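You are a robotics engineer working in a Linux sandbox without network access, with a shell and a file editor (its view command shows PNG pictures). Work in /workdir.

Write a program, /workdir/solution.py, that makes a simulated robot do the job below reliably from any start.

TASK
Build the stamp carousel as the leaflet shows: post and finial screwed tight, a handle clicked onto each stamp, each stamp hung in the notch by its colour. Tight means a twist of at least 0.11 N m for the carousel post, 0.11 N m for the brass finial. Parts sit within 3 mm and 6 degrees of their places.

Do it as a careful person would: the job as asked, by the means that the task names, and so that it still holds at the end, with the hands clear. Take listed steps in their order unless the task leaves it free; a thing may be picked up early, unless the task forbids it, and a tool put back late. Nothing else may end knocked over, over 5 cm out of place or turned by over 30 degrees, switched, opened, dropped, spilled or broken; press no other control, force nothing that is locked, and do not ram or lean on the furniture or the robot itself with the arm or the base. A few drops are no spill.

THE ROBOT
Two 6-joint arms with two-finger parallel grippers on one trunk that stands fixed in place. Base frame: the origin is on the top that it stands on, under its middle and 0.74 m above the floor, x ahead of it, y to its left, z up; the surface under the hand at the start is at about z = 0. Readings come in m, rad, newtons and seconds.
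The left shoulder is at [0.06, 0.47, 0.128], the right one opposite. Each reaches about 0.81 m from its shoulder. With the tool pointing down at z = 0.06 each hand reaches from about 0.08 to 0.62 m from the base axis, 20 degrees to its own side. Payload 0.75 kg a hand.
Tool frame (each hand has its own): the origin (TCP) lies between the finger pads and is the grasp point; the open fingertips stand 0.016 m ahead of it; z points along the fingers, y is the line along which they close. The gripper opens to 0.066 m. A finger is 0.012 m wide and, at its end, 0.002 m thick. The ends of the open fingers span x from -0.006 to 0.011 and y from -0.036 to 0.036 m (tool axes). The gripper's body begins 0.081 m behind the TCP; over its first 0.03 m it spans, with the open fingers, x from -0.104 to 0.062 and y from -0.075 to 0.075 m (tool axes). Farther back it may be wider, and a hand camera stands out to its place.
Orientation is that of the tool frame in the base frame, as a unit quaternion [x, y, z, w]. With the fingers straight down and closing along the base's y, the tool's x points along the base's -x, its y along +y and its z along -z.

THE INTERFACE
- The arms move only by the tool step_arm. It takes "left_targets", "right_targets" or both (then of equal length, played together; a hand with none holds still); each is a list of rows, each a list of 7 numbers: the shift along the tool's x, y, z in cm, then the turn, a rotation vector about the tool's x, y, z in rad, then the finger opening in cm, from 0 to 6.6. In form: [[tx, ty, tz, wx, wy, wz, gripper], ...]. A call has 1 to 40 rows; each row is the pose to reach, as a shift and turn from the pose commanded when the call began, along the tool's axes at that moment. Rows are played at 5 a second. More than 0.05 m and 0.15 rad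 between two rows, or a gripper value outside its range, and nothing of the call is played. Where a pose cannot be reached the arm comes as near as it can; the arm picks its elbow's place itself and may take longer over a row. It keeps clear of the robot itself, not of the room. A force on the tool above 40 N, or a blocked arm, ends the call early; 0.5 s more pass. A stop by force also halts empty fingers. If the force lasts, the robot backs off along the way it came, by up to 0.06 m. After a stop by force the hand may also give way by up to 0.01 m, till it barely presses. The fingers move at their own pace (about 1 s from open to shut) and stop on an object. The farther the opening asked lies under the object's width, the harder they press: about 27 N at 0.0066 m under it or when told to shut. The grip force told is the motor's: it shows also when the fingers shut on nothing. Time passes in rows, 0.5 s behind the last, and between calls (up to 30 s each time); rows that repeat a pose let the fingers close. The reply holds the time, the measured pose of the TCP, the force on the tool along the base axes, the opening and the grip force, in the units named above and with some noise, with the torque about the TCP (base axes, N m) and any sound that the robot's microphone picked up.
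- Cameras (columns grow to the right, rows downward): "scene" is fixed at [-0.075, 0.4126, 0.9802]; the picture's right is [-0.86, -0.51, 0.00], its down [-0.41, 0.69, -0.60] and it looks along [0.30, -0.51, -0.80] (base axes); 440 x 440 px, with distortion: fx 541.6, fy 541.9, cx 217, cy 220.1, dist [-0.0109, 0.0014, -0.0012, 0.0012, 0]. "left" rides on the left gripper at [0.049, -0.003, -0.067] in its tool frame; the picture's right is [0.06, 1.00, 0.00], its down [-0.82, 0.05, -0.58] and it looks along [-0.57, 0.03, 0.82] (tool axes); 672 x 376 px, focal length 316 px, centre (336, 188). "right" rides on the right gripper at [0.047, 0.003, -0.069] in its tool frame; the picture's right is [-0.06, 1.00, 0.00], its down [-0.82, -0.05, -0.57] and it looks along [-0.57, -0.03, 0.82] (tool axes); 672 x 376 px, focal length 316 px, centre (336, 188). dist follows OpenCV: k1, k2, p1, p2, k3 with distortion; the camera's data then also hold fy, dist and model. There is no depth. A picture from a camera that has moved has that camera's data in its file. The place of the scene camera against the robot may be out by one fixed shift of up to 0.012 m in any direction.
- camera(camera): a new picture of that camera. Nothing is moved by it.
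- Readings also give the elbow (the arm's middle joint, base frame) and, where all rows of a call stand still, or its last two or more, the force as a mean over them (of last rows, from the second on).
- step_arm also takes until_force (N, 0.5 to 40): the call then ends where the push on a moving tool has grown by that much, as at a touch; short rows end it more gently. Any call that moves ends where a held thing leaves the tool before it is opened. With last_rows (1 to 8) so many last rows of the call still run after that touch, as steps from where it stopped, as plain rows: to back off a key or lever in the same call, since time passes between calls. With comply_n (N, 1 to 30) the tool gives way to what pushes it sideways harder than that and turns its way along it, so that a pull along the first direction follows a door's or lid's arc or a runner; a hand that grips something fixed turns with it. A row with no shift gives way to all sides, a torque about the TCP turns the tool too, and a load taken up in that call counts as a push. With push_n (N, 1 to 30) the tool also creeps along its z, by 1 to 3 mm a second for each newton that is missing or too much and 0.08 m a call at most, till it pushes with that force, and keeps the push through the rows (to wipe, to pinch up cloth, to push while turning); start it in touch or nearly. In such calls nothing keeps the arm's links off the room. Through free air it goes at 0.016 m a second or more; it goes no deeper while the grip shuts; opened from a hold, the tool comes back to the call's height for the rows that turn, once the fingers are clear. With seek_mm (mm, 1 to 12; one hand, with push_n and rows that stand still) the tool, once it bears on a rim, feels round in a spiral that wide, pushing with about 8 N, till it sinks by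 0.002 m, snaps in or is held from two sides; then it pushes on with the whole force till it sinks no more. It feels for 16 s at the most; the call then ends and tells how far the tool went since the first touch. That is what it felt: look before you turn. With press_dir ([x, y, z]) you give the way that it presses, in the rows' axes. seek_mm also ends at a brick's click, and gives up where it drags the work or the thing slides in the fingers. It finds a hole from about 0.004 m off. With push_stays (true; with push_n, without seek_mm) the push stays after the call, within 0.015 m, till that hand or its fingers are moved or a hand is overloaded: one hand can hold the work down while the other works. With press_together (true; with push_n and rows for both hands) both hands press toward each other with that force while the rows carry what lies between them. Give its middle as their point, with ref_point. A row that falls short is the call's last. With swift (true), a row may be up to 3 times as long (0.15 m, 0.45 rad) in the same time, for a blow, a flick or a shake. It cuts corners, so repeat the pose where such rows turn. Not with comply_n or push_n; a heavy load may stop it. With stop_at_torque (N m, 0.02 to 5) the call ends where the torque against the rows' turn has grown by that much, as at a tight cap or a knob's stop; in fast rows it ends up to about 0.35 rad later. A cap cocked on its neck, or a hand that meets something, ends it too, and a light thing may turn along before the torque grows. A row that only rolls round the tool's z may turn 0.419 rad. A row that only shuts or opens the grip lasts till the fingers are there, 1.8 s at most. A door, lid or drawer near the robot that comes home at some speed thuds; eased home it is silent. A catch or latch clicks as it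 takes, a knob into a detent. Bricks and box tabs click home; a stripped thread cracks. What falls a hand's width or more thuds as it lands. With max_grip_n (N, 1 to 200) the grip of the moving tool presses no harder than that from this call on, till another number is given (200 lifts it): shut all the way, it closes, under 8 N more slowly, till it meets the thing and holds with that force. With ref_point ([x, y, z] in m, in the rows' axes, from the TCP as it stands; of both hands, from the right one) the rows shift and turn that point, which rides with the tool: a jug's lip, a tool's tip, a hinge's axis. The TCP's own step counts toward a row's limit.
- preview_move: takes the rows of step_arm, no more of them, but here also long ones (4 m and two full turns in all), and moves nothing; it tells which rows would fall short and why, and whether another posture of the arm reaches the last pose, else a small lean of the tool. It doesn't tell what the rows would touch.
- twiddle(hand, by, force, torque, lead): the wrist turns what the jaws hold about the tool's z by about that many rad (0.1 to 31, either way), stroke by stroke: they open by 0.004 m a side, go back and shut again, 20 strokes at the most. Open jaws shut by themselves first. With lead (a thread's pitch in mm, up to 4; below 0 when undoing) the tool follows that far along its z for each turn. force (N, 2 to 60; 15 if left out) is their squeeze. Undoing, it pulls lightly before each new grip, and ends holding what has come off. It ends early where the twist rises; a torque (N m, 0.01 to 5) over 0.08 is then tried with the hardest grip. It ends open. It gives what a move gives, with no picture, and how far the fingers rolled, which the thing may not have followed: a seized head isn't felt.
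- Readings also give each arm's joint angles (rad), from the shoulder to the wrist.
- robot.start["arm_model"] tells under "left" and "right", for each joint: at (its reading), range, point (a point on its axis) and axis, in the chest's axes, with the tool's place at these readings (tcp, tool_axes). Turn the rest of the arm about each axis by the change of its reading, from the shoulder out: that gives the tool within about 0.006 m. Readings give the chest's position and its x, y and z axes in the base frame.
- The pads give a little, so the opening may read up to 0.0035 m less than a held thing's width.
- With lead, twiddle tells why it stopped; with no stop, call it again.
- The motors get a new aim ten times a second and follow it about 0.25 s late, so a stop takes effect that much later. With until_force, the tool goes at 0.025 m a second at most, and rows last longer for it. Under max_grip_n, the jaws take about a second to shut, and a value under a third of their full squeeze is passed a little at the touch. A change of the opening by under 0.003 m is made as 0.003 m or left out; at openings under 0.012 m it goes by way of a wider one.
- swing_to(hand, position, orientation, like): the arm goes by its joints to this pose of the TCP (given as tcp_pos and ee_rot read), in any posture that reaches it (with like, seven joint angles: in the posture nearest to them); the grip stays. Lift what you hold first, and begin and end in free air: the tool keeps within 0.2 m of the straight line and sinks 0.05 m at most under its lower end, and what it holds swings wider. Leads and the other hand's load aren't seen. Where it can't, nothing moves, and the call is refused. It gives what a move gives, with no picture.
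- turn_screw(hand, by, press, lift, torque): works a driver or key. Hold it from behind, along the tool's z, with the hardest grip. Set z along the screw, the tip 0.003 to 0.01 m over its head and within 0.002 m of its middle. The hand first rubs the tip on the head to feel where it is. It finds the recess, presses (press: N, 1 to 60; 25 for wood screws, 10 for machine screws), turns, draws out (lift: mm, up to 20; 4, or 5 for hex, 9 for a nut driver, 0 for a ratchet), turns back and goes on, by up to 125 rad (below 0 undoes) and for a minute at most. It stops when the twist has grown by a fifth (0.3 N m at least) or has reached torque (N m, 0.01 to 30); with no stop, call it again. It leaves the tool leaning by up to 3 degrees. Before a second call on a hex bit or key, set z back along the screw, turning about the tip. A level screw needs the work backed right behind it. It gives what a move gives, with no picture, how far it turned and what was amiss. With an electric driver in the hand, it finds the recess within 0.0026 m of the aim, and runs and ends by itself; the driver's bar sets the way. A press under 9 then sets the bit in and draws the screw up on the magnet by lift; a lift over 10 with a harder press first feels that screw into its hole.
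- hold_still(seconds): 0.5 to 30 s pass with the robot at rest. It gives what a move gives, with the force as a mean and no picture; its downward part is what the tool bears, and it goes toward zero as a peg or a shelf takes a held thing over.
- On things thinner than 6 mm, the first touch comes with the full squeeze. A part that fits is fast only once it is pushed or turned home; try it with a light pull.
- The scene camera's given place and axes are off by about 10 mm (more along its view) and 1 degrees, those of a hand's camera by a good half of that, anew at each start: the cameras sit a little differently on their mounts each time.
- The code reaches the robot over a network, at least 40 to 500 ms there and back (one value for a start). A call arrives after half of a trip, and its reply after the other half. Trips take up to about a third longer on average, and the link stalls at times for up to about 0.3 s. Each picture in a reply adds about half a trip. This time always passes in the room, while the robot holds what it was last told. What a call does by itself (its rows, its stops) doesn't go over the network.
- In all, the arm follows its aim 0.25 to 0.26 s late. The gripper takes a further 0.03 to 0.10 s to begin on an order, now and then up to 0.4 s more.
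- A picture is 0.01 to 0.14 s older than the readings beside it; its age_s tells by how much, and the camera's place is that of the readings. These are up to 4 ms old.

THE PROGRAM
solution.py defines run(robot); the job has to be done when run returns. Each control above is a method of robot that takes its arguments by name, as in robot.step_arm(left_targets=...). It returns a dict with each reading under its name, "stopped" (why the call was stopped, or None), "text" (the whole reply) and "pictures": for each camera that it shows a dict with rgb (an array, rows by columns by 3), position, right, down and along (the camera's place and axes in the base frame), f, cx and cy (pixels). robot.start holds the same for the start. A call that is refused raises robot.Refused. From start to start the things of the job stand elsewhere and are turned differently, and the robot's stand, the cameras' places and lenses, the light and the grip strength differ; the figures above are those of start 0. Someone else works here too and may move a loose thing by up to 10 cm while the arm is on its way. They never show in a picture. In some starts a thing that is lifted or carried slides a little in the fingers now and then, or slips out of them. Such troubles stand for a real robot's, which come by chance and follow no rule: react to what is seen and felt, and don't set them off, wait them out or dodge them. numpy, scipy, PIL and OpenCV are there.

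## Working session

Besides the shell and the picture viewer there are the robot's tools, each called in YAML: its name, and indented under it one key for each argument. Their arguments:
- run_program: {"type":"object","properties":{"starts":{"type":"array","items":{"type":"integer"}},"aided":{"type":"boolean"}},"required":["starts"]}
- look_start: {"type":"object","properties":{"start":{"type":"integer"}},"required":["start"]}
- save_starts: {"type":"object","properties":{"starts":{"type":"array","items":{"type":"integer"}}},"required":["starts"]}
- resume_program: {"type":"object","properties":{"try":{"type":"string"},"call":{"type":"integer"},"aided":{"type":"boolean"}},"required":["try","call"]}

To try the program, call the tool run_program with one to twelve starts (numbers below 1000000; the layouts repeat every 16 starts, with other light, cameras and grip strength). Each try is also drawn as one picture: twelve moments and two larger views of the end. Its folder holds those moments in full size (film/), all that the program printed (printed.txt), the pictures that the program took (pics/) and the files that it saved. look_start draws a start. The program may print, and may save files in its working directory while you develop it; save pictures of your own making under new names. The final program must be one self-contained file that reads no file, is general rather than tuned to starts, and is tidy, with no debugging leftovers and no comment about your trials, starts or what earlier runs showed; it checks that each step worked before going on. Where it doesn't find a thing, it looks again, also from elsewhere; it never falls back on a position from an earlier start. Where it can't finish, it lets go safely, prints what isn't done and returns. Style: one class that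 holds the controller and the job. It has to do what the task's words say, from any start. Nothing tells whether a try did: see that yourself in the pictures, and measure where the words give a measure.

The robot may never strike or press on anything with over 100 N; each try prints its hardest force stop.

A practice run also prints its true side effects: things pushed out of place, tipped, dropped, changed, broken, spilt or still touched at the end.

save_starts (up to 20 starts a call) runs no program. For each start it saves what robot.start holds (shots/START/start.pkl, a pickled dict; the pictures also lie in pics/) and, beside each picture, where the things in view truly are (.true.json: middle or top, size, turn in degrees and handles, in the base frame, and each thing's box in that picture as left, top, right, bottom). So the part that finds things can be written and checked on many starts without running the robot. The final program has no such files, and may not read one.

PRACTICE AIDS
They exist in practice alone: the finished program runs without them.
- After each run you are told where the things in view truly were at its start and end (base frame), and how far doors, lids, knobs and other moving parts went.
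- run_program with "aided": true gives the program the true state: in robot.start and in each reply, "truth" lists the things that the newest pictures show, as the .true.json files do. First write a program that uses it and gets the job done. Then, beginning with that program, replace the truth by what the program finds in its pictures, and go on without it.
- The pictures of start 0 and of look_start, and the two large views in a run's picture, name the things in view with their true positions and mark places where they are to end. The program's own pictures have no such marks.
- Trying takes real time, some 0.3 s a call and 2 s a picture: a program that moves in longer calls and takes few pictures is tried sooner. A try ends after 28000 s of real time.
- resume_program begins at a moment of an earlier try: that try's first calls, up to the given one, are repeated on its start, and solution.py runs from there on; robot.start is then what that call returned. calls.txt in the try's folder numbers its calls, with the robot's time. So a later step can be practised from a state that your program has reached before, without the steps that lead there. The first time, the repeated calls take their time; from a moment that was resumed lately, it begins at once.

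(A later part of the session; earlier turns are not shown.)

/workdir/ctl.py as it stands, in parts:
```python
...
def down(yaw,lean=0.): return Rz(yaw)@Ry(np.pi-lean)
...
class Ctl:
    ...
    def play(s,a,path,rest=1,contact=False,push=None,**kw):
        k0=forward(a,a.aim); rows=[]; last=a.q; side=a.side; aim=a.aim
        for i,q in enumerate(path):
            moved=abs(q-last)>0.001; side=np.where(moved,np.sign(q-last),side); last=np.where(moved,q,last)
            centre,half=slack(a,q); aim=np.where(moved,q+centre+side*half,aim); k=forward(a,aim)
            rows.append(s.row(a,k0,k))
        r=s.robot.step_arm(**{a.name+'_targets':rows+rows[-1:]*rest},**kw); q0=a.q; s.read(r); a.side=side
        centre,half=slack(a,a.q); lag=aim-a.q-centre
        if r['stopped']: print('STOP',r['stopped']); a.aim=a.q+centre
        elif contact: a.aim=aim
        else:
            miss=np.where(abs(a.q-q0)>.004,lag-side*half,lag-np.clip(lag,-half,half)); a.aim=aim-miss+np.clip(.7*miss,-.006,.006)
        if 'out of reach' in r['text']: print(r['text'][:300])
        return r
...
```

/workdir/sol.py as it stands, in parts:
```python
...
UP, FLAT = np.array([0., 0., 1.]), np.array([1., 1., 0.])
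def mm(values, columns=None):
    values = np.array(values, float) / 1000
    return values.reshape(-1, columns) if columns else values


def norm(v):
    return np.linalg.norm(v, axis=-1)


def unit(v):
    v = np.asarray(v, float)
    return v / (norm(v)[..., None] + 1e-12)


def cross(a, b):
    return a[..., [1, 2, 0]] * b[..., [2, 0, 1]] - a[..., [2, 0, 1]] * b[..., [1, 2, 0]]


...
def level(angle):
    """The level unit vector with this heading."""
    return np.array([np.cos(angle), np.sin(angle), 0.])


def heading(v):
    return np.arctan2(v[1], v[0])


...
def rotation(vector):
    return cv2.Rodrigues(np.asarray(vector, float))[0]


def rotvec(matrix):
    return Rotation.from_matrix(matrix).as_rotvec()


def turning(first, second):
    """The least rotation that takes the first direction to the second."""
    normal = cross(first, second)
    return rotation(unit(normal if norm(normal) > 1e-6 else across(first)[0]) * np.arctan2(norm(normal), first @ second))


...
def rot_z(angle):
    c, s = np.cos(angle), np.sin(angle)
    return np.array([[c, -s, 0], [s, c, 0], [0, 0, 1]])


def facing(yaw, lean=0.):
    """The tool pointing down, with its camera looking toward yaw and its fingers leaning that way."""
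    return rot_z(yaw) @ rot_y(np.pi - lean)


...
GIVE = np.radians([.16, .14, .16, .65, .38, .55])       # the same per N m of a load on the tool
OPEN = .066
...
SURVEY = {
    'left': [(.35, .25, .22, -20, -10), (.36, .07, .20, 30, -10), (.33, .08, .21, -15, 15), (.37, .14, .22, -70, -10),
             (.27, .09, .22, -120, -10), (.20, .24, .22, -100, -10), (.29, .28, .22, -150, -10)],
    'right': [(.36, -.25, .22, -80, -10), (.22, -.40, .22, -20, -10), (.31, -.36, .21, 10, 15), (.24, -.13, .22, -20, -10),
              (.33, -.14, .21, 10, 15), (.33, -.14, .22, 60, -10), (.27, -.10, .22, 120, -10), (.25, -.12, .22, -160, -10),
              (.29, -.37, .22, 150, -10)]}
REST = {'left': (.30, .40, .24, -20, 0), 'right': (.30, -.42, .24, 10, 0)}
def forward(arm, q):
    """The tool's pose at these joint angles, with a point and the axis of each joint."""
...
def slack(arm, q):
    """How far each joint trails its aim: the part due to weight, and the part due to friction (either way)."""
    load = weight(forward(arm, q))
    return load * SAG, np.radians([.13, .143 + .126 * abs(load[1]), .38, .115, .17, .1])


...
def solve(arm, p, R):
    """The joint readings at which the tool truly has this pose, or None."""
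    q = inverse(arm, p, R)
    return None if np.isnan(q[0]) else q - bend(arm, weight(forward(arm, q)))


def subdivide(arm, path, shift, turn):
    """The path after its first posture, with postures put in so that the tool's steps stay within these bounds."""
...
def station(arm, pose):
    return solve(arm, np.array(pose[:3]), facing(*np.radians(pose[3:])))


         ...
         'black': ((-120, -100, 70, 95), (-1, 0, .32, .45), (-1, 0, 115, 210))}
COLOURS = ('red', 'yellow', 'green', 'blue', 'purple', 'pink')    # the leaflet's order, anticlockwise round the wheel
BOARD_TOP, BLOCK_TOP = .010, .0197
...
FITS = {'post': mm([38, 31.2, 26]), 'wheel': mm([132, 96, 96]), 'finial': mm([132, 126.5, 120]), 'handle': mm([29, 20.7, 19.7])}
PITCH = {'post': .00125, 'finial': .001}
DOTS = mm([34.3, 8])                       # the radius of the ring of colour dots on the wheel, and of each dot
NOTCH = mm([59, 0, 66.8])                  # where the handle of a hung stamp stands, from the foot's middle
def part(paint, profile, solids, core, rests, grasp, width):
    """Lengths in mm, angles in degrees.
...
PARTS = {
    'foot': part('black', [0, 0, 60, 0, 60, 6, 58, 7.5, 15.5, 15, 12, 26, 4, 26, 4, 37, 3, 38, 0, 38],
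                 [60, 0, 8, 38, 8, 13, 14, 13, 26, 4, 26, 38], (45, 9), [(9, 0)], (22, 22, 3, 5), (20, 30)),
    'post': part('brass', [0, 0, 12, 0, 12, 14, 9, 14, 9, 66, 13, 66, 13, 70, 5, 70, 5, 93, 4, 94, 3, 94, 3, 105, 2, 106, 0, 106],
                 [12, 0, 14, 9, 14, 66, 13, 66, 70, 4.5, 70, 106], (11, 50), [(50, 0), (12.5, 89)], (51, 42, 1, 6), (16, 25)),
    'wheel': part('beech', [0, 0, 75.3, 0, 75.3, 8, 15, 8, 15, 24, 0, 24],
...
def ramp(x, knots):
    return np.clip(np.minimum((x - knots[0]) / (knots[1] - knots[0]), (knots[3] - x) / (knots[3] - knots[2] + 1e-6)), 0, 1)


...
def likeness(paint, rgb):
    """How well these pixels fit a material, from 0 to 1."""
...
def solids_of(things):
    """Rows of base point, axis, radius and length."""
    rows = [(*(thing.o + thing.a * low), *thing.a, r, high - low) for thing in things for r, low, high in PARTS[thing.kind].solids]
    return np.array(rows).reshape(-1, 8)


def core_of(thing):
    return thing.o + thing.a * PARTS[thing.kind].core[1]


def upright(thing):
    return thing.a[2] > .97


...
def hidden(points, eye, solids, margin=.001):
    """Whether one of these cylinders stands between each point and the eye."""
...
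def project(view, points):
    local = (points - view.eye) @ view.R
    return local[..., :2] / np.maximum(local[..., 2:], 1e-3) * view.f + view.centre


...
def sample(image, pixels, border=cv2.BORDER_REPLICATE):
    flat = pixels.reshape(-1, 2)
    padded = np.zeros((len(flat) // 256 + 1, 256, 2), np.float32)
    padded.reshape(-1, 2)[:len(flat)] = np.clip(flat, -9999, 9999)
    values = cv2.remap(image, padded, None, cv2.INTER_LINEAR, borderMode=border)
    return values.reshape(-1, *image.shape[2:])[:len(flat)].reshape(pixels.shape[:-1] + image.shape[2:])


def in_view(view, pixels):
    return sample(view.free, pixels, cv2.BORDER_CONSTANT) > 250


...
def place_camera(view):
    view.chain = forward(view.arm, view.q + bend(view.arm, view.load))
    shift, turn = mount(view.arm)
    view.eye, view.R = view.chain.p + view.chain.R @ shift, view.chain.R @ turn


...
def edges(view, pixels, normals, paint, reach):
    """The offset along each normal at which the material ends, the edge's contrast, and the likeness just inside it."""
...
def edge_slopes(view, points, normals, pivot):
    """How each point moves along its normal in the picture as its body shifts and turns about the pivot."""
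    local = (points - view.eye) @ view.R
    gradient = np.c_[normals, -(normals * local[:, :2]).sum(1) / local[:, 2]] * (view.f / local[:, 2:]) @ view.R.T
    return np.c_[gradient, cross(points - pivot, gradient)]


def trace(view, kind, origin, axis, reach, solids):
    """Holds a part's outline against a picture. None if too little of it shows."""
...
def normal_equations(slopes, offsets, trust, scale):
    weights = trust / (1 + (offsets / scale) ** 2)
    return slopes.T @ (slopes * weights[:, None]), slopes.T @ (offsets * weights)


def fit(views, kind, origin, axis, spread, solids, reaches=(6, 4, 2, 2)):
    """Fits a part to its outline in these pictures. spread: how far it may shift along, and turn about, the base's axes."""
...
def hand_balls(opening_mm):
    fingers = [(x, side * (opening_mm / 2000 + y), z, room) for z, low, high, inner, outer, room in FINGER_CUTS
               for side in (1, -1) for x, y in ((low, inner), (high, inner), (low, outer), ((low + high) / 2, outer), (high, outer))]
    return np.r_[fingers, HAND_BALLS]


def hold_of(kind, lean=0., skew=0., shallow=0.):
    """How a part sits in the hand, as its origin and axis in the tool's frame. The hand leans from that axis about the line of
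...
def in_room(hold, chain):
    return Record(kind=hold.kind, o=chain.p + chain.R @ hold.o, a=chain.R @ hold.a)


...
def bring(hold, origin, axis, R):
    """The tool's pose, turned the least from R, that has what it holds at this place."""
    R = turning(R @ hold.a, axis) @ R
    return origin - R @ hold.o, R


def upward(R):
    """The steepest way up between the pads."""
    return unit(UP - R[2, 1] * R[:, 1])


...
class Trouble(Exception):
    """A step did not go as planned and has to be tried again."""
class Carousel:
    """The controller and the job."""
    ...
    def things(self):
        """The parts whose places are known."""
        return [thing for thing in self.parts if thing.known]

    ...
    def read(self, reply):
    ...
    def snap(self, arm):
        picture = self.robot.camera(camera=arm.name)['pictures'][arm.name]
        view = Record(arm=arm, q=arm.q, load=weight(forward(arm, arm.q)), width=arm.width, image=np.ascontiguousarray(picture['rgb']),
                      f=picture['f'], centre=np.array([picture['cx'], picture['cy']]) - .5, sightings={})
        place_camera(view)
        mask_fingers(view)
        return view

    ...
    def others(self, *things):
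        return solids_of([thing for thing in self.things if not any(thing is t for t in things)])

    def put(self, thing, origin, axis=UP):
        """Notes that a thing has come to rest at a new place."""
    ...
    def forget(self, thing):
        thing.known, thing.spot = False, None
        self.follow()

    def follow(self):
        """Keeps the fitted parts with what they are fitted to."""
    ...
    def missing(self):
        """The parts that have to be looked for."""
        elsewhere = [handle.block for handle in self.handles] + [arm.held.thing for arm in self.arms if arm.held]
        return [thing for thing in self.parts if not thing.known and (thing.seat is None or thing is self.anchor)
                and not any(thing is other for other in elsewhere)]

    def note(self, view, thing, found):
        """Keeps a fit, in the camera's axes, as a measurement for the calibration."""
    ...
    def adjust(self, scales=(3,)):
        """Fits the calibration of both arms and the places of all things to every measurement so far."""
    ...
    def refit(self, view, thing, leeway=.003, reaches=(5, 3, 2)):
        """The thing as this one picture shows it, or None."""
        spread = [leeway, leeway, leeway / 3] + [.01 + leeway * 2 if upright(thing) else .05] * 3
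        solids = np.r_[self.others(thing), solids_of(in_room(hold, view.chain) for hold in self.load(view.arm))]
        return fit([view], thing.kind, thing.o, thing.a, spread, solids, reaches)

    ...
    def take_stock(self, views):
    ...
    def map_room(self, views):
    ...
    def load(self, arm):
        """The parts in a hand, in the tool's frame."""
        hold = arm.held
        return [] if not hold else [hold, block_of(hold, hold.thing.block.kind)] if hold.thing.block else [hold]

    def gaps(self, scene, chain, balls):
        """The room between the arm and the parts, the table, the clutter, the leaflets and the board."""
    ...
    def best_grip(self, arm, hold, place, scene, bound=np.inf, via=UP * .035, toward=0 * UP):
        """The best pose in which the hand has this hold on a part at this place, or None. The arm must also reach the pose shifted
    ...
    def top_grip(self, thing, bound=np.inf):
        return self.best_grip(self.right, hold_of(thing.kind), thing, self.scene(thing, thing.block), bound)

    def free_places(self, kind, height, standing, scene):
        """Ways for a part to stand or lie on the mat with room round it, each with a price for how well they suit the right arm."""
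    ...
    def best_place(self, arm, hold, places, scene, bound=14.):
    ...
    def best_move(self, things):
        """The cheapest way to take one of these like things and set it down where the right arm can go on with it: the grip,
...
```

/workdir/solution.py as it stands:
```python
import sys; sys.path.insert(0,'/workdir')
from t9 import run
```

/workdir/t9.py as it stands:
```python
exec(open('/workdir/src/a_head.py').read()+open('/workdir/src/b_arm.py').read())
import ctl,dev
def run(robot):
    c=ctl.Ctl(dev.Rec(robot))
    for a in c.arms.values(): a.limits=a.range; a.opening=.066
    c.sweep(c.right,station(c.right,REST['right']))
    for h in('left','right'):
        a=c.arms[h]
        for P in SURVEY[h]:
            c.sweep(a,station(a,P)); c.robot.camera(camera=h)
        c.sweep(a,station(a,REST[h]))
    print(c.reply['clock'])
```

View /workdir/v/m.png

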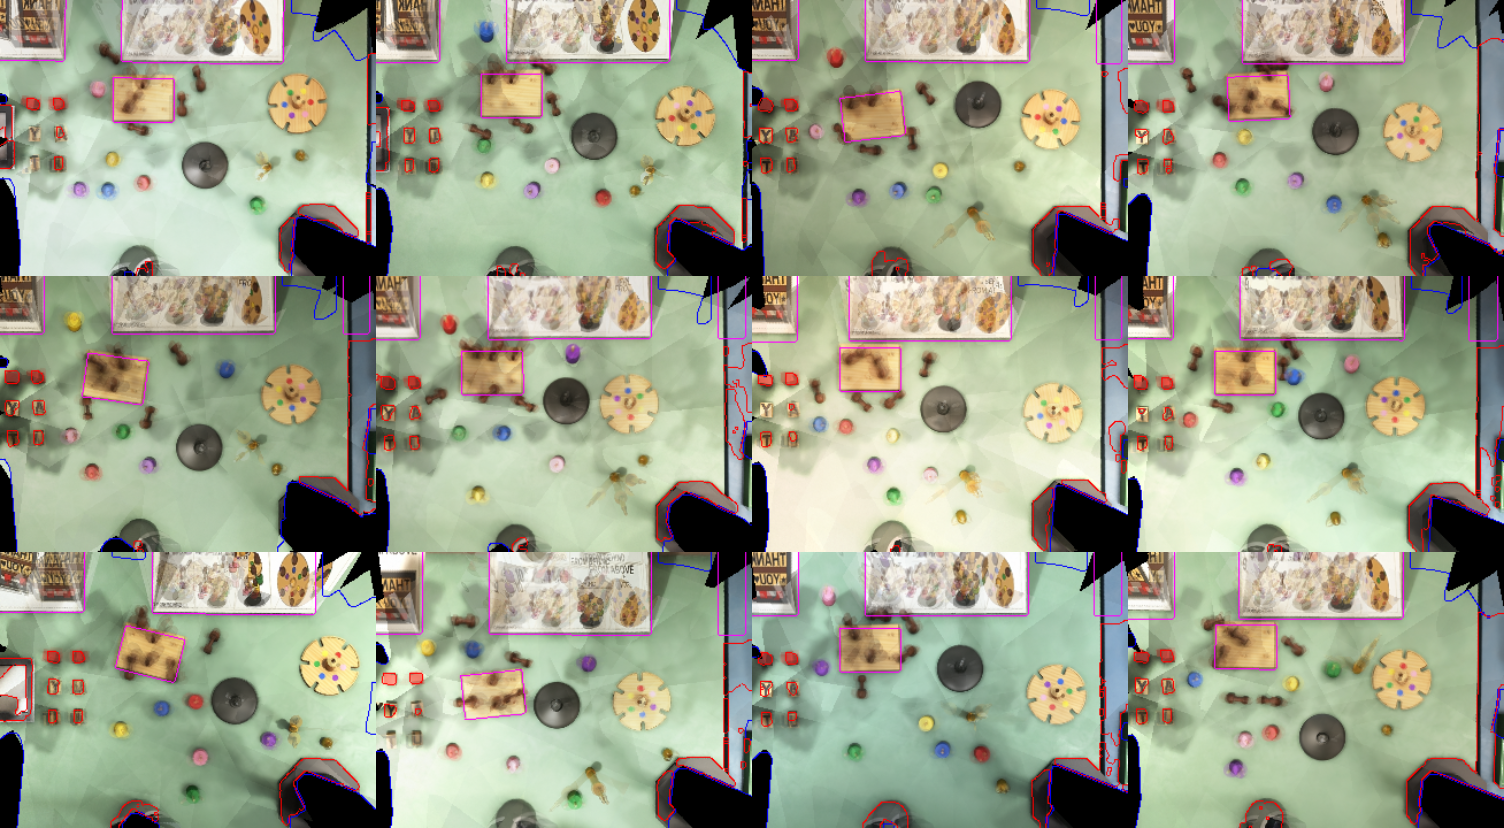

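```bash
cd /workdir; cat > src/j_move.py <<'E'
    # ---- moving

    def send(self, arm, rows, **options):
        rows = [[*map(float, row), min(6.6, 100 * float(arm.opening))] for row in rows]
        self.read(self.robot.step_arm(**{arm.name + '_targets': rows}, **options))
        arm.parked = False
        if self.reply['stopped']:
            arm.aim = arm.q + slack(arm, arm.q)[0]
        if arm.held and (arm.width < .5 * PARTS[arm.held.kind].width[0] or self.reply['stopped'] and 'torque' not in self.reply['stopped']):
            raise Trouble(f"the move with the {arm.held.kind} ended early: {self.reply['stopped'] or 'the hand is empty'}")

    def command(self, arm, aims):
        """Plays these aims for the joints."""
        aims = subdivide(arm, [arm.aim] + aims, .047, .142)
        for first in range(0, len(aims), 40):
            start, batch = forward(arm, arm.aim), aims[first:first + 40]
            arm.aim, chains = batch[-1], [forward(arm, aim) for aim in batch]
            self.send(arm, [np.r_[(chain.p - start.p) @ start.R * 100, rotvec(start.R.T @ chain.R)] for chain in chains])
            if self.reply['stopped']:
                raise Trouble(f"the {arm.name} arm was stopped: {self.reply['stopped']}")

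    def play(self, arm, path, touching=False):
        """Takes the joints through these postures, aiming beyond each by what they are known to trail."""
        first, last, aims = arm.q, arm.q, [arm.aim]
        for q in path:
            moved = abs(q - last) > .001
            arm.side, last = np.where(moved, np.sign(q - last), arm.side), np.where(moved, q, last)
            sag, friction = slack(arm, q)
            aims.append(np.where(moved, q + sag + arm.side * friction, aims[-1]))
        self.command(arm, aims[1:] + aims[-1:])
        if not touching:
            sag, friction = slack(arm, arm.q)
            lag = arm.aim - arm.q - sag
            miss = lag - np.where(abs(arm.q - first) > .004, arm.side * friction, np.clip(lag, -friction, friction))
            arm.aim = arm.aim - miss + np.clip(.7 * miss, -.006, .006)

    def line(self, arm, p, R, step=.02, touching=False):
        """Takes the tool straight to a pose."""
        now = true_chain(arm, arm.q)
        turn = rotvec(now.R.T @ R)
        shares = np.linspace(0, 1, int(max(norm(p - now.p) / step, norm(turn) / .12)) + 2)[1:]
        path = [solve(arm, now.p + (p - now.p) * share, now.R @ rotation(turn * share)) for share in shares]
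        if any(q is None for q in path) or abs(np.diff([arm.q] + path, axis=0)).max() > 1:
            raise Trouble(f'the {arm.name} arm cannot reach along a line')
        self.play(arm, path, touching)

    def settle(self, arm, p, R, tolerance=.001, tries=3, step=.02):
        """Goes to a pose and corrects what the arm falls short by; tells what is left."""
        for _ in range(tries):
            self.line(arm, p, R, step)
            miss = true_chain(arm, arm.q).p - p
            if norm(miss) < tolerance:
                break
        return miss

    def rise(self, arm, height, step=.02):
        """Lifts the tool between the pads, by less where the arm does not reach."""
        now = true_chain(arm, arm.q)
        for share in (1, .7, .4):
            p = now.p + upward(now.R) * height * share
            if solve(arm, p, now.R) is not None:
                return self.line(arm, p, now.R, step)

    def raised(self, arm, q, height):
        """The posture with the tool lifted to this height, and drawn toward the shoulder as far as need be."""
        now = true_chain(arm, q)
        for pull in np.arange(0, .2, .01):
            lifted = solve(arm, now.p + UP * max(0, height - now.p[2]) + unit((arm.shoulder - now.p) * FLAT) * pull, now.R)
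            if lifted is not None and lifted[2] > min(q[2] - .01, .5) and abs(lifted - q).max() < 1.5:
                return lifted
        return q

    def travel(self, arm, goal):
        """Goes to a posture by the lowest way that keeps the hand, and what it holds, clear of everything."""
        scene = self.scene()
        carried = [np.c_[hold.o + PARTS[hold.kind].rims @ turning(UP, hold.a).T, np.full(len(PARTS[hold.kind].rims), .004)]
                   for hold in self.load(arm)]
        balls = np.concatenate([hand_balls(round(1000 * (arm.width if arm.held else arm.opening)))] + carried)
        ends = [true_chain(arm, q) for q in (arm.q, goal)]
        spare = [self.gaps(scene, chain, balls) - .003 for chain in ends]
        best, best_margin = None, -np.inf
        for height in [0] + [min(end.p[2] for end in ends) + lift for lift in (.03, .06, .09, .12, .16, .2)]:
            corners = [arm.q, self.raised(arm, arm.q, height), self.raised(arm, goal, height), goal] if height else [arm.q, goal]
            margin = np.inf
            for chain in (true_chain(arm, q) for q in subdivide(arm, corners, .02, .15)):
                needed = np.min([gaps + .3 * norm(chain.p - end.p) for gaps, end in zip(spare, ends)] + [0 * spare[0] + .022], axis=0)
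                margin = min(margin, (self.gaps(scene, chain, balls) - needed).min())
            if margin > best_margin:
                best, best_margin = corners, margin
            if margin > 0:
                break
        legs = [subdivide(arm, leg, .04, .135) for leg in zip(best, best[1:]) if abs(leg[1] - leg[0]).max() > 1e-3]
        if legs:
            self.play(arm, [q for leg in legs for q in leg + leg[-1:]][:-1])

    def go(self, arm, p, R):
        goal = solve(arm, p, R)
        if goal is None:
            raise Trouble(f'the {arm.name} arm cannot reach a pose')
        self.travel(arm, goal)

    def park(self, arm):
        if not arm.parked:
            self.travel(arm, station(arm, REST[arm.name]))
            arm.parked = True

    def use(self, arm):
        """Gets the other arm out of this one's way."""
        self.park(self.arms[1 - arm.index])

    def grip(self, arm, opening):
        arm.opening = opening
        self.send(arm, [np.zeros(6)])

    def roll(self, arm, angle, sink=0., step=.4, **options):
        """Turns the tool about its own z, and moves it along z."""
        arm.aim = arm.aim + [0, 0, 0, 0, 0, angle]
        shares = np.linspace(0, 1, int(abs(angle) / step) + 2)[1:]
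        self.send(arm, np.outer(shares, [0, 0, 100 * sink, 0, 0, angle]), **options)

    def press(self, arm, *forces):
        """Presses straight down with the fingertips with these forces in turn, by aiming each joint beyond where it stands."""
        chain = forward(arm, arm.q)
        levers = -cross(chain.axes, chain.p + chain.R[:, 2] * .016 - chain.points)[:, 2]
        self.command(arm, [arm.q + slack(arm, arm.q)[0] + GIVE * levers * force for force in forces])

E
cat > src/k_hand.py <<'E'
    # ---- looking again

    def keep(self, view):
        """Adds a picture to the calibration and brings the places of the things in it up to date."""
        seen = []
        for thing in self.things:
            found = thing.spot and self.refit(view, thing, .005, (10, 6, 3, 2))
            if found and found.score > .55 and found.shown > .4:
                self.note(view, thing, found)
                seen.append(thing)
        self.views.append(Record(arm=view.arm, q=view.q, load=view.load, sightings=view.sightings, chain=view.chain, eye=view.eye, R=view.R))
        self.adjust((6, 3))
        place_camera(view)
        for thing in seen:
            found = self.refit(view, thing, .005, (10, 6, 3, 2))
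            if found and found.score > .6 and (norm(found.moved[:2]) > .0015 + .006 * norm(found.o - view.eye) or norm(found.moved[3:]) > .1):
                del view.sightings[thing.spot.index]
                self.note(view, self.put(thing, found.o, found.a), found)
        return view

    def spot(self, view, thing):
        """The thing as this picture shows it, also if it has shifted. If it is not there, it counts as missing."""
        found = self.refit(view, thing, .003, (8, 5, 3, 2)) if thing.known else None
        if found and found.score > .5:
            return found
        self.forget(thing)
        self.take_stock([view])
        found = self.refit(view, thing) if thing.known else None
        if found and found.score > .5:
            return found
        raise Trouble(f'the {thing.kind} is not where it was')

    def look_round(self, enough):
        """Looks for the missing parts from one place after another, first near where they were last."""
        views, stations = [], [(arm, pose) for arm in self.arms for pose in SURVEY[arm.name]]
        while stations and not enough():
            lost = np.array([thing.o * FLAT for thing in self.missing()])
            stations.sort(key=lambda s: norm(lost - np.array(s[1][:3]) * FLAT - .1 * level(np.radians(s[1][3]))).min() + .1 * s[0].parked)
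            arm, pose = stations.pop(0)
            self.use(arm)
            arm.opening = OPEN
            self.travel(arm, station(arm, pose))
            views.append(self.keep(self.snap(arm)))
            if len(views) > 1:
                self.take_stock(views)
        return enough()

    def need(self, *things):
        if not self.look_round(lambda: all(thing.known for thing in things)):
            raise Trouble(f"the {' and '.join(thing.kind for thing in things if not thing.known)} cannot be found")

    def measure_hold(self, view):
        """Finds how the part sits in the hand, also if it has slid, and tells where that puts it in the room."""
        hold, chain = view.arm.held, view.chain
        frame, expected = np.kron(np.eye(2), chain.R), in_room(hold.first, chain)
        solids = solids_of(in_room(part, chain) for part in self.load(view.arm)[1:])
        narrow, wide = (frame * np.square(spread) @ frame.T for spread in ([.002, .001, .001, .015, .04, .01], [.004, .001, .005, .03, .2, .1]))
        found = fit([view], hold.kind, expected.o, expected.a, narrow, solids, (12, 7, 4, 2, 2))
        if not found or found.score < .65 or abs(found.moved @ frame)[2] > .0015:
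            tries = [fit([view], hold.kind, expected.o - UP * slide, expected.a, wide, solids, (20, 12, 7, 4, 2, 2)) for slide in (0, .005, .01)]
            slid = max(filter(None, tries), key=lambda result: result.score, default=None)
            if slid and slid.score > max(found.score + .05 if found else 0, .45):
                found, hold.first = slid, Record(kind=hold.kind, o=(slid.o - chain.p) @ chain.R, a=slid.a @ chain.R)
        if found and found.score > .4:
            hold.o, hold.a = (found.o - chain.p) @ chain.R, found.a @ chain.R
        return in_room(hold, chain)

    def read_dots(self, view, wheel):
        """Finds how the wheel is turned from its colour dots; tells whether they were seen."""
        top, angles = wheel.o + wheel.a * .006, np.arange(72) * np.pi / 36
        solids = np.r_[self.others(self.wheel), solids_of([wheel])[1:], solids_of(in_room(hold, view.chain) for hold in self.load(view.arm))]
        ring = np.array([level(angle) for angle in angles])

        def shown(points):
            return in_view(view, project(view, points)) & ~hidden(points, view.eye, solids)

        points = top + ring * DOTS[0]
        rgb, visible = sample(view.image, project(view, points)), shown(points)
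        votes = sum(np.roll(likeness(colour, rgb) * visible, -12 * k) for k, colour in enumerate(COLOURS))
        votes = sum(np.roll(votes, k) * (3 - abs(k)) for k in range(-2, 3)) / 9
        if votes.max() < 1.3:
            return False
        yaw = angles[votes.argmax()]
        for reach in (9, 5, 3, 2):
            matrix, pull = np.diag([1e7, 1e7, 1e2]), np.zeros(3)
            for k, colour in enumerate(COLOURS):
                points = top + level(yaw + k * np.pi / 3) * DOTS[0] + ring[::3] * DOTS[1]
                pixels = project(view, points)
                normals = unit((np.roll(pixels, 1, 0) - np.roll(pixels, -1, 0))[:, ::-1] * [1, -1])
                normals *= np.sign((normals * (pixels - pixels.mean(0))).sum())
                offsets, contrast, _ = edges(view, pixels, normals, colour, reach)
                terms = normal_equations(edge_slopes(view, points, normals, top)[:, [0, 1, 5]], offsets,
                                         shown(points) * ramp(contrast, (.15, .5, 99, 99)), .5 * reach)
                matrix, pull = matrix + terms[0], pull + terms[1]
            yaw += np.linalg.solve(matrix, pull)[2]
        self.wheel_yaw = yaw
        self.follow()
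        return True

    # ---- handling

    def pick(self, grip):
        """Looks at a part from close by, takes it as planned and lifts it a little."""
        arm, hold, thing, model = grip.arm, grip.hold, grip.place, PARTS[grip.hold.kind]
        self.use(arm)
        arm.opening, p, R = grip.opening, grip.p, grip.R
        top = (thing.o + model.rims @ turning(UP, thing.a).T)[:, 2].max()
        lift = upward(R) * max(.03, top - (p + R[:, 2] * .016)[2] + .014)
        back = next((back for back in (.02, .01) if solve(arm, p + lift - R[:, 2] * back, R) is not None), 0)
        self.go(arm, p + lift - R[:, 2] * back, R)
        for _ in range(3):
            found = self.spot(self.keep(self.snap(arm)), thing)
            if norm(core_of(found) - (grip.p + grip.R @ (hold.o + hold.a * model.core[1]))) > .012 or found.a @ grip.R @ hold.a < .95:
                raise Trouble(f'the {thing.kind} has been moved')
            origin, axis = (found.o * FLAT + UP * thing.o[2], UP) if thing.a[2] > .999 else (found.o, found.a)
            (p, R), before = bring(hold, origin, axis, grip.R), p
            self.settle(arm, p + lift, R, .0015, 2)
            if norm(p - before) < .004:
                break
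        if self.settle(arm, p, R, .0015, 2, .012) @ unit(lift) > .004:
            raise Trouble(f'the fingers do not get down round the {thing.kind}')
        self.grip(arm, 0)
        if not model.width[0] < arm.width < model.width[1] + .01 * abs(hold.skew):
            raise Trouble(f'the fingers have missed the {thing.kind}')
        now = true_chain(arm, arm.q)
        arm.held = Record(kind=thing.kind, thing=thing, o=(origin - now.p) @ now.R, a=axis @ now.R)
        arm.held.o[1] -= (arm.held.o + arm.held.a * model.grasp[0])[1]
        arm.held.first = Record(**vars(arm.held))
        self.forget(thing)
        self.rise(arm, .025, .012)

    def held_height(self, arm):
        return in_room(arm.held, true_chain(arm, arm.q)).o[2]

    def lower(self, arm, floor, step=.004):
        """Lowers the tool in short steps till it has sunk to this height or sinks no more; tells by how much it fell short."""
        now = start = true_chain(arm, arm.q)
        while now.p[2] > floor + .001:
            before = now.p[2]
            self.line(arm, start.p * FLAT + UP * max(before - step, floor - .001), start.R, touching=True)
            now = true_chain(arm, arm.q)
            if before - now.p[2] < .0009:
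                break
        return now.p[2] - floor

    def lower_held(self, arm, height):
        """The same for the bottom of the part in the hand."""
        return self.lower(arm, true_chain(arm, arm.q).p[2] + height - self.held_height(arm))

    def release(self, arm, opening):
        """Stops pressing, lets go and lifts the fingers off the part."""
        hold, now = arm.held, true_chain(arm, arm.q)
        self.press(arm, 0)
        arm.held = None
        self.grip(arm, opening)
        place = in_room(hold, now)
        top = (place.o + PARTS[hold.kind].rims @ turning(UP, place.a).T)[:, 2].max()
        self.rise(arm, max(.035, top - (now.p + now.R[:, 2] * .016)[2] + .018), .015)
        return place

    def set_down(self, arm, standing):
        """Sets what the hand holds on a free place."""
        hold, thing = arm.held, arm.held.thing
        scene = self.scene()
        places = self.free_places(hold.kind, BLOCK_TOP if thing.block else 0, standing, scene)
        for _ in range(3):
            grip = self.best_place(arm, Record(kind=hold.kind, o=hold.o, a=hold.a, skew=0, price=0), places, scene)
            if not grip:
                break
            self.go(arm, grip.p + UP * .02, grip.R)
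            self.measure_hold(self.snap(arm))
            p, R = bring(hold, grip.place.o, grip.place.a, grip.R)
            q = solve(arm, p, R)
            if q is not None and norm(rotvec(R @ grip.R.T)) < .4 and self.gaps(scene, true_chain(arm, q), hand_balls(40)).min() > 0:
                self.settle(arm, p + UP * .003, R, .0015, 2, .012)
                self.lower(arm, p[2] - .002)
                place = self.release(arm, grip.opening)
                self.put(thing, place.o * FLAT + UP * grip.place.o[2], grip.place.a)
                return self.spot(self.keep(self.snap(arm)), thing)
        if standing:
            return self.set_down(arm, False)
        raise Trouble(f'there is no place to set the {hold.kind} down')

    def relocate(self, things):
        """Moves one of these like things to where the right arm can go on with it."""
        for self.least_gap in (.0015, -.001, -.004):
            move = self.best_move(things)
            if move:
                break
        self.least_gap = .0015
        if not move:
            raise Trouble(f'no {things[0].kind} can be taken where it is')
        self.pick(move[0])
        self.set_down(move[0].arm, move[1])

    def fetch(self, things):
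        """Takes one of these like things from above with the right hand, after standing it within reach if need be."""
        for _ in range(4):
            grips = [self.top_grip(thing, 3) for thing in things if thing.known and upright(thing)]
            if any(grips):
                return self.pick(min(filter(None, grips), key=lambda grip: grip.cost))
            self.relocate([thing for thing in things if thing.known])
        raise Trouble(f'no {things[0].kind} could be stood up within reach')

    def insert(self, base):
        """Puts the part in the right hand onto the pin that stands on this base."""
        arm, hold = self.right, self.right.held
        rim, rest, _ = FITS[hold.kind]
        over = Record(o=base.o * FLAT + UP * (rim + .016), a=UP)
        grip = self.best_grip(arm, Record(kind=hold.kind, o=hold.o, a=hold.a, skew=0, price=0), over, self.scene(), via=UP * (rest - rim - .016))
        if not grip:
            raise Trouble(f'the {hold.kind} cannot be brought over the {base.kind}')
        self.go(arm, grip.p, grip.R)
        target = base.o
        for offset in np.r_[np.zeros((2, 3)), [level(angle) for angle in np.radians([0, 120, 240, 60, 180, 300])]]:
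            for clearance in (.008, .004, .003, .003, .003):
                view = self.snap(arm)
                held = self.measure_hold(view)
                if hold.kind != 'wheel':
                    target = self.spot(view, base).o
                aim = target * FLAT + offset * (.003 if hold.kind == 'wheel' else .0012)
                if norm(held.o * FLAT - aim) < .0006 and held.o[2] < rim + .006:
                    break
                if norm(held.o * FLAT - aim) > .02:
                    raise Trouble(f'the {base.kind} has been moved')
                self.line(arm, *bring(hold, aim + UP * (rim + clearance), UP, view.chain.R))
            self.lower_held(arm, rest - .001)
            if self.measure_hold(self.snap(arm)).o[2] < rest + .003:
                return
            self.rise(arm, rim + .006 - self.held_height(arm), .01)
        raise Trouble(f'the {hold.kind} does not go onto the {base.kind}')

    def screw(self, thing):
        """Turns the part in the right hand, stroke by stroke, till the wrist feels that it is tight."""
        arm, (_, rest, home), pitch = self.right, FITS[thing.kind], PITCH[thing.kind]
        start, hold = true_chain(arm, arm.q), arm.held
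        axis, height = in_room(hold, start).o * FLAT, start.p[2]
        opening, turned, snug, firm = PARTS[thing.kind].width[1] + .01, 0., 0, 0
        while turned < 2 * np.pi * ((rest - home) / pitch + 3):
            if arm.q[5] > 2.3:
                arm.held = None
                self.grip(arm, opening)
                self.roll(arm, (.8 if snug else -2.75) - arm.q[5])
                sunk = min(turned * pitch / (2 * np.pi), rest - home)
                p, R = bring(hold_of(thing.kind), axis, UP, true_chain(arm, arm.q).R)
                self.settle(arm, p * FLAT + UP * (height - sunk), R, .001, 2)
                self.grip(arm, 0)
                arm.held = hold
            before = arm.q[5]
            if snug:
                self.roll(arm, .1, step=.035)
            else:
                self.roll(arm, 2.75 - before, (2.75 - before) * pitch / (2 * np.pi), stop_at_torque=.13)
            turned += arm.q[5] - before
            torque = self.reply['right_torque'][2]
            firm += snug > 0 and torque > .16
            if firm > 3 or firm > 1 and torque > .24:
                return
            snug = 4 if torque > .11 or self.reply['stopped'] else max(snug - 1, 0)
        raise Trouble(f'the {thing.kind} does not get tight')

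    def click(self, handle):
        """Presses a handle that stands on its block home with the shut fingers."""
        arm, tips = self.right, Record(kind='handle', o=mm([3.5, 0, 16 + 56]), a=-UP, skew=0, price=0)
        grip = self.best_grip(arm, tips, handle, self.scene(handle, handle.block))
        if not grip:
            return self.relocate([handle])
        self.use(arm)
        self.go(arm, grip.p + UP * .018, grip.R)
        found = self.spot(self.keep(self.snap(arm)), handle)
        p, R = bring(tips, (found.o + found.a * .05) * FLAT + UP * BLOCK_TOP, UP, grip.R)
        self.grip(arm, 0)
        self.settle(arm, p + UP * .004, R)
        self.lower(arm, p[2] - .001)
        for force in (10, 15, 20, 25, 29):
            self.press(arm, force - 4, force, force)
            if 'snap' in str(self.reply.get('heard')):
                break
        self.press(arm, force / 2, 0)
        self.rise(arm, .02)
        handle.block.done = True

E
cat > src/l_job.py <<'E'
    # ---- the job

    def survey(self):
        views = []
        for arm in self.arms:
            self.use(arm)
            for pose in SURVEY[arm.name]:
                self.travel(arm, station(arm, pose))
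                views.append(self.snap(arm))
        self.map_room(views)
        for view in views:
            view.image = view.free = None

    def clear_foot(self):
        """Moves away the loose parts that the wheel would hang over."""
        self.need(self.foot)
        for thing in self.blocks + self.handles:
            if thing.spot and norm((core_of(thing) - self.foot.o) * FLAT) < (.145 if thing.kind == 'handle' else .115):
                self.relocate([thing])

    def seat(self, thing, height):
        thing.seat = UP * height
        self.follow()

    def screw_on(self, thing):
        """Post or finial."""
        self.need(self.anchor)
        if thing.seat is None:
            self.need(thing)
            self.fetch([thing])
            self.insert(self.anchor)
        else:
            raise Trouble('todo')
        self.screw(thing)
        self.release(self.right, .05)
        self.seat(thing, FITS[thing.kind][2])
        thing.done = True
        self.keep(self.snap(self.right))

    def put_wheel_on(self):
        self.need(self.foot, self.wheel)
        self.fetch([self.wheel])
        self.insert(self.foot)
        place = self.release(self.right, .05)
        self.anchor = self.wheel
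        self.seat(self.wheel, FITS['wheel'][2])
        self.put(self.wheel, place.o * FLAT + self.wheel.seat)
        self.spot(self.keep(self.snap(self.right)), self.wheel)
        self.wheel.done = True

    def handle_of(self, block):
        return next((handle for handle in self.handles if handle.block is block), None)

    def make_stamp(self, block):
        """Stands a handle on a block."""
        arm = self.right
        for _ in range(3):
            over = Record(o=block.o + UP * BLOCK_TOP, a=UP)
            if upright(block) and block.o[2] < .005 and self.best_grip(arm, hold_of('handle'), over, self.scene(block), 1.6):
                break
            self.relocate([block])
        loose = [handle for handle in self.handles if not handle.block]
        if not self.look_round(lambda: any(handle.spot for handle in loose)):
            raise Trouble('no handle can be found')
        self.fetch(loose)
        handle = arm.held.thing
        self.insert(block)
        place = self.release(arm, .04)
        handle.block, block.done = block, False
        self.put(handle, place.o * FLAT + UP * BLOCK_TOP)

    def notch(self, handle, radius=NOTCH[0], above=0.):
        """Where a stamp's handle stands in, or in front of, the notch of its colour."""
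        outward = level(self.wheel_yaw + COLOURS.index(handle.block.kind) * np.pi / 3)
        return Record(kind='handle', o=self.wheel.o * FLAT + outward * radius + UP * (NOTCH[2] + above), a=UP, outward=outward)

    def notch_grip(self, handle, hold):
        outward = self.notch(handle).outward
        return self.best_grip(self.right, hold, self.notch(handle, .1, .008), self.scene(), via=outward * -.04, toward=outward * -.8)

    def look_at_wheel(self):
        arm = self.right
        self.use(arm)
        for angle in (0, 1, -1, 2):
            toward = heading(self.wheel.o - arm.shoulder) + angle
            self.go(arm, self.wheel.o * FLAT - level(toward) * .05 + UP * .2, facing(toward, -.15))
            view = self.keep(self.snap(arm))
            if self.read_dots(view, self.spot(view, self.wheel)):
                return view
        raise Trouble('the dots on the wheel cannot be seen')

    def hang(self, handle):
        """Takes a stamp by its head, slides its neck into the notch of its colour and lets it down."""
        arm, options = self.right, []
        for lean in np.radians([0, 15, -15, 28, -28]):
            grips = self.best_grip(arm, hold_of('handle', lean), handle, self.scene(handle, handle.block), 4), self.notch_grip(handle, hold_of('handle', lean))
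            if all(grips) and upright(handle):
                options.append((grips[0].cost + grips[1].cost + 2 * abs(lean), grips[0]))
        if not options:
            return self.relocate([handle])
        self.pick(min(options, key=lambda option: option[0])[1])
        hold = arm.held
        grip = self.notch_grip(handle, Record(kind='handle', o=hold.o, a=hold.a, skew=0, price=0))
        if not grip:
            raise Trouble('the notch is out of reach')
        self.go(arm, grip.p, grip.R)
        for radius in (.092, .085, .085, .085):
            view = self.snap(arm)
            held, wheel = self.measure_hold(view), self.spot(view, self.wheel)
            if not self.read_dots(view, wheel):
                raise Trouble('the dots on the wheel cannot be seen')
            shift = (wheel.o - self.wheel.o) * FLAT
            entry = self.notch(handle, radius, .008)
            miss = entry.o + shift - held.o
            if norm(miss) > .03:
                raise Trouble('the wheel has been turned')
            if radius < .09 and abs(cross(entry.outward, miss)[2]) < .001 and abs(miss[2]) < .002:
                break
            self.line(arm, *bring(hold, entry.o + shift, UP, view.chain.R))
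        self.line(arm, *bring(hold, self.notch(handle, NOTCH[0] - .002, .008).o + shift, UP, view.chain.R), .007, True)
        view = self.snap(arm)
        held, wheel = self.measure_hold(view), self.spot(view, self.wheel)
        if norm((held.o - wheel.o) * FLAT) > NOTCH[0] + .002:
            self.line(arm, *bring(hold, self.notch(handle, .1, .008).o + shift, UP, view.chain.R), .01)
            raise Trouble('the stamp does not go into its notch')
        self.lower_held(arm, NOTCH[2] - .001)
        self.release(arm, .04)
        handle.seat = rot_z(COLOURS.index(handle.block.kind) * np.pi / 3) @ NOTCH
        self.follow()
        view = self.keep(self.snap(arm))
        self.read_dots(view, self.spot(view, self.wheel))
        found = self.refit(view, handle)
        handle.done = bool(found and found.score > .4 and norm(found.moved[:3]) < .003)

    def add_stamp(self, block):
        for _ in range(6):
            self.need(self.wheel, block)
            handle = self.handle_of(block)
            if not handle:
                self.make_stamp(block)
            elif handle.seat is not None:
                return
            elif upright(handle) and not block.done:
                self.click(handle)
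            else:
                self.hang(handle)
        raise Trouble(f'the {block.kind} stamp is not hung yet')

    def recover(self):
        """Empties both hands safely and lifts them."""
        for arm in self.arms:
            if arm.held and arm.width < .5 * PARTS[arm.held.kind].width[0]:
                thing = arm.held.thing
                thing.o, thing.block, arm.held = in_room(arm.held, true_chain(arm, arm.q)).o, None, None
            if arm.held:
                self.set_down(arm, True)
            elif not arm.parked:
                self.grip(arm, max(arm.opening, arm.width + .012))
                self.rise(arm, .04)

    def attempt(self, step, tries=6):
        for attempt in range(tries):
            try:
                if attempt:
                    self.recover()
                step()
                return True
            except (Trouble, self.robot.Refused) as trouble:
                print('Trying again:', trouble)
        return False

    def run(self):
        frame = [('the survey', self.survey), ('making room', self.clear_foot), ('the post', partial(self.screw_on, self.post)),
                 ('the wheel', self.put_wheel_on), ('the finial', partial(self.screw_on, self.finial)), ('the dots', self.look_at_wheel)]
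        stamps = [(f'the {block.kind} stamp', partial(self.add_stamp, block)) for block in self.blocks]
        undone = []
        for index, (name, step) in enumerate(frame + stamps):
            if 0 < len(undone) == index - undone[0][0] and undone[0][0] < len(frame) or not self.attempt(step):
                undone.append((index, name))
        self.attempt(self.recover, 2)
        for arm in self.arms:
            self.attempt(partial(self.park, arm), 2)
        print('Not done: ' + ', '.join(name for _, name in undone) if undone else 'The carousel is built.')


def run(robot):
    Carousel(robot).run()
E
cat > trace.txt <<'E'


# ======== development trace (not part of the final program)
import pickle as _pk, time as _tm, traceback as _tb
np.set_printoptions(precision=1, suppress=True, linewidth=250, sign=' ')
class _Rec:
    def __init__(s, robot):
        s.r = robot; s.start = robot.start; s.Refused = robot.Refused; s.f = open('log.pkl', 'wb'); s.n = 0; s.truth = []; s.dump('start', {}, robot.start)
    def dump(s, n, k, r):
        r = dict(r); pics = {}
        for key, p in (r.get('pictures') or {}).items():
            p = dict(p); p['png'] = cv2.imencode('.png', p.pop('rgb')[:, :, ::-1])[1].tobytes(); pics[key] = p
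        r['pictures'] = pics; _pk.dump((n, k, r), s.f); s.f.flush()
    def __getattr__(s, name):
        def call(**kw):
            s.n += 1; r = getattr(s.r, name)(**kw); s.dump(name, kw, r); s.truth = r.get('truth') or s.truth
            if name != 'camera':
                t = r['text'].split('chest axes')[-1].split('\n')[1:]; t = [l for l in t if not l.startswith('truth') and not l.startswith('stops so far')]
                if t: print(f'      #{s.n} TEXT', ' / '.join(t)[:330])
            return r
        return call
_depth = [0]
def _t(x):
    if isinstance(x, np.ndarray): return str(x * 1e3) if x.shape == (3,) else ''
    if isinstance(x, (float, np.floating)): return f'{x * 1e3:.1f}'
    if isinstance(x, list): return '[' + ','.join(_t(y) for y in x) + ']'
    if hasattr(x, 'image'): return ''
    if hasattr(x, 'shoulder'): return x.name[0].upper()
    if hasattr(x, 'hold'): return f'{x.arm.name[0].upper()} {_t(x.place)} lean{np.degrees(x.hold.lean):.0f} skew{x.hold.skew} price{x.hold.price:.1f} c{x.cost:.1f} open{x.opening * 1e3:.0f}'
    if hasattr(x, 'kind'): return f'{x.kind}{x.o * 1e3}' + (f'a{x.a * 100}' if x.a[2] < .9995 else '') + (f's{x.score:.2f}/{x.shown:.1f}' if hasattr(x, 'score') else '')
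    return '' if x is None else str(x)
def _wrap(name, before, after=None):
    f = getattr(Carousel, name)
    def g(self, *a, **k):
        head = lambda: f"{'  ' * _depth[0]}#{self.robot.n} t{self.reply['clock']:.0f} {name} " + ' '.join(_t(x) for x in a)
        if before:
            print(head(), flush=True)
        _depth[0] += 1
        try: r = f(self, *a, **k)
        finally: _depth[0] -= 1
        if after: print(head(), '->', after(self, a, r), flush=True)
        return r
    setattr(Carousel, name, g)
def _ckpt(name):
    f = getattr(Carousel, name)
    def g(self, *a):
        _pk.dump({k: v for k, v in vars(self).items() if k != 'robot'}, open(f'state{self.robot.n:04d}.pkl', 'wb')); return f(self, *a)
    setattr(Carousel, name, g)
_res = lambda c, a, r: _t(r)
for _n in 'survey clear_foot screw_on put_wheel_on make_stamp hang add_stamp recover click screw insert relocate set_down pick look_at_wheel forget'.split(): _wrap(_n, True)
for _n in 'spot lower settle put release'.split(): _wrap(_n, False, _res)
_wrap('measure_hold', False, lambda c, a, r: f'{_t(r)} in hand {(a[0].arm.held.o + a[0].arm.held.a * PARTS[r.kind].grasp[0]) * 1e3} w{a[0].arm.width * 1e3:.1f}')
_wrap('read_dots', False, lambda c, a, r: f'{r} {np.degrees(c.wheel_yaw):.1f}')
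_wrap('roll', False, lambda c, a, r: f"q5 {a[0].q[5]:.2f} tq {c.reply['right_torque'][2]} {true_chain(a[0], a[0].q).p * 1e3} F{c.reply['right_contact_force']} w{a[0].width * 1e3:.1f}")
_wrap('press', False, lambda c, a, r: f"{true_chain(a[0], a[0].q).p * 1e3} F{c.reply[a[0].name + '_contact_force']}")
for _n in 'clear_foot screw_on put_wheel_on look_at_wheel make_stamp hang click'.split(): _ckpt(_n)
def run(robot):
    c = Carousel(_Rec(robot)); t0 = _tm.process_time()
    try:
        if RESUME:
            vars(c).update(_pk.load(open(RESUME, 'rb'))); c.read(robot.start); c.survey = lambda: None
        exec(SCRIPT)
    except Exception: _tb.print_exc()
    print('clock', c.reply['clock'], 'cpu', round(_tm.process_time() - t0), 'calls', c.robot.n)
E
cat > mk.py <<'E'
"""mk.py [script [state]] -> solution.py with the trace; mk.py final -> clean"""
import sys,build
s=open('/workdir/sol.py').read()
if sys.argv[1:]!=['final']:
    s+=open('/workdir/trace.txt').read()+f'SCRIPT={(sys.argv[1:] or ["c.run()"])[0]!r}\nRESUME={(sys.argv[2:] or [""])[0]!r}\n'
open('/workdir/solution.py','w').write(s); compile(s,'solution.py','exec')
E
python3 mk.py "c.survey(); c.clear_foot(); c.screw_on(c.post); c.put_wheel_on(); c.screw_on(c.finial); c.look_at_wheel(); c.add_stamp(c.blocks[0]); c.add_stamp(c.blocks[1])"; python3 -m pyflakes sol.py
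```

```text
python3.13: No module named pyflakes
```

run_program:
  starts: [0]
  aided: true

```text
start 0: the program ran to its end; ended at 168 s after 104 calls; force stops 0; side effects: carousel post is still touched; picture: runs/025_start0/film.png
truly, at the start (base frame, m): carousel foot middle [0.264, -0.175, 0.019], turned 45.0 degrees; carousel wheel middle [0.423, -0.415, 0.012], turned 5.0 degrees; red stamp block middle [0.218, -0.015, 0.015], turned 58.0 degrees; yellow stamp block middle [0.277, 0.067, 0.015], turned -104.0 degrees; green stamp block middle [0.165, -0.31, 0.015], turned 108.0 degrees; blue stamp block middle [0.198, 0.078, 0.015], turned -26.0 degrees; purple stamp block middle [0.199, 0.152, 0.015], turned -133.0 degrees; pink stamp block middle [0.455, 0.105, 0.015], turned -94.0 degrees; carousel post middle [0.259, -0.339, 0.053], turned 105.0 degrees; brass finial middle [0.289, -0.423, 0.014], turned -102.0 degrees; stamp handle middle [0.418, 0.02, 0.022], turned 13.0 degrees; stamp handle middle [0.356, 0.0, 0.012], turned 159.0 degrees; stamp handle middle [0.415, -0.115, 0.012], turned -99.0 degrees; stamp handle middle [0.544, 0.075, 0.011], turned 159.0 degrees; stamp handle middle [0.465, -0.011, 0.038], turned 90.0 degrees; stamp handle middle [0.48, -0.158, 0.011], turned -60.0 degrees
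truly, at the end (base frame, m): carousel foot middle [0.262, -0.175, 0.019], turned 131.0 degrees; carousel wheel middle [0.423, -0.415, 0.012], turned 5.0 degrees; red stamp block middle [0.218, -0.015, 0.015], turned 58.0 degrees; yellow stamp block middle [0.277, 0.067, 0.015], turned -104.0 degrees; green stamp block middle [0.165, -0.31, 0.015], turned 108.0 degrees; blue stamp block middle [0.198, 0.078, 0.015], turned -26.0 degrees; purple stamp block middle [0.199, 0.152, 0.015], turned -133.0 degrees; pink stamp block middle [0.455, 0.105, 0.015], turned -94.0 degrees; carousel post middle [0.262, -0.175, 0.079], turned -127.0 degrees; brass finial middle [0.289, -0.423, 0.014], turned -102.0 degrees; stamp handle middle [0.418, 0.02, 0.022], turned 13.0 degrees; stamp handle middle [0.356, 0.0, 0.012], turned 159.0 degrees; stamp handle middle [0.415, -0.115, 0.012], turned -99.0 degrees; stamp handle middle [0.544, 0.075, 0.011], turned 159.0 degrees; stamp handle middle [0.465, -0.011, 0.038], turned 90.0 degrees; stamp handle middle [0.48, -0.158, 0.011], turned -60.0 degrees
0 t104 roll R -5495.0 -> q5 -2.75 tq -0.01 [ 267.8 -175.7   91.4] F[0.5, -0.2, -0.9] w34.8
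    #72 t106 settle R [ 266.9 -176.3   88.8]  1.0 2 -> [-0.1 -0.3 -0.7]
    #74 t110 roll R 5488.0 1.1 -> q5 2.74 tq 0.08 [ 266.3 -176.2   88.1] F[-0.8, -1.3, -2.5] w20.3
    #76 t115 roll R -5495.0 -> q5 -2.74 tq -0.04 [ 266.5 -175.1   89.3] F[0.6, -0.7, -2.9] w35.4
    #78 t117 settle R [ 266.9 -176.3   87.7]  1.0 2 -> [ 0.5  0.1 -1. ]
    #80 t122 roll R 5490.0 1.1 -> q5 2.73 tq 0.05 [ 267.  -174.6   87.3] F[1.7, 1.6, 0.0] w20.3
    #82 t126 roll R -5485.0 -> q5 -2.73 tq 0.02 [ 266.7 -174.5   87.5] F[1.2, 2.8, -1.0] w35.1
    #84 t128 settle R [ 266.9 -176.3   86.6]  1.0 2 -> [-0.9 -0.4 -3.2]
    #86 t133 roll R 5481.0 1.1 -> q5 2.74 tq 0.0 [ 266.  -177.    81.8] F[-0.9, 0.1, 3.6] w18.9
    #88 t138 roll R -5495.0 -> q5 -2.74 tq -0.02 [ 265.3 -177.9   80.5] F[0.8, 2.1, 0.2] w34.8
    #90 t140 settle R [ 266.9 -176.3   86.6]  1.0 2 -> [-0.6 -0.7 -1. ]
    #92 t145 roll R 5480.0 1.1 -> q5 2.74 tq 0.01 [ 266.4 -175.9   86.3] F[-0.2, -0.3, -0.7] w20.3
    #94 t150 roll R -5495.0 -> q5 -2.74 tq 0.0 [ 266.8 -174.9   87.2] F[0.5, 0.3, -1.8] w35.4
    #96 t152 settle R [ 266.9 -176.3   86.6]  1.0 2 -> [ 0.4  1.1 -0.4]
    #98 t157 roll R 5497.0 1.1 -> q5 2.75 tq 0.01 [ 267.5 -176.5   85.8] F[-0.2, 0.3, -1.9] w20.5
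    #100 t161 roll R -5495.0 -> q5 -2.73 tq -0.01 [ 268.  -175.3   86.8] F[1.3, 1.2, -1.6] w35.4
    #102 t163 settle R [ 266.9 -176.3   86.6]  1.0 2 -> [ 0.2  0.4  0.8]
    #104 t168 roll R 5478.0 1.1 -> q5 2.74 tq -0.03 [ 266.4 -174.4   87.5] F[1.3, 1.1, -1.8] w20.8
Traceback (most recent call last):
  File "solution.py", line 1728, in run
    exec(SCRIPT)
    ~~~~^^^^^^^^
  File "<string>", line 1, in <module>
  File "solution.py", line 1713, in g
    _pk.dump({k: v for k, v in vars(self).items() if k != 'robot'}, open(f'state{self.robot.n:04d}.pkl', 'wb')); return f(self, *a)
                                                                                                                        ~^^^^^^^^^^
  File "solution.py", line 1705, in g
    try: r = f(self, *a, **k)
             ~^^^^^^^^^^^^^^^
  File "solution.py", line 1513, in screw_on
    self.screw(thing)
    ~~~~~~~~~~^^^^^^^
  File "solution.py", line 1705, in g
    try: r = f(self, *a, **k)
             ~^^^^^^^^^^^^^^^
  File "solution.py", line 1457, in screw
    raise Trouble(f'the {thing.kind} does not get tight')
<run_path>.Trouble: the post does not get tight
clock 167.5 cpu 8 calls 104
```

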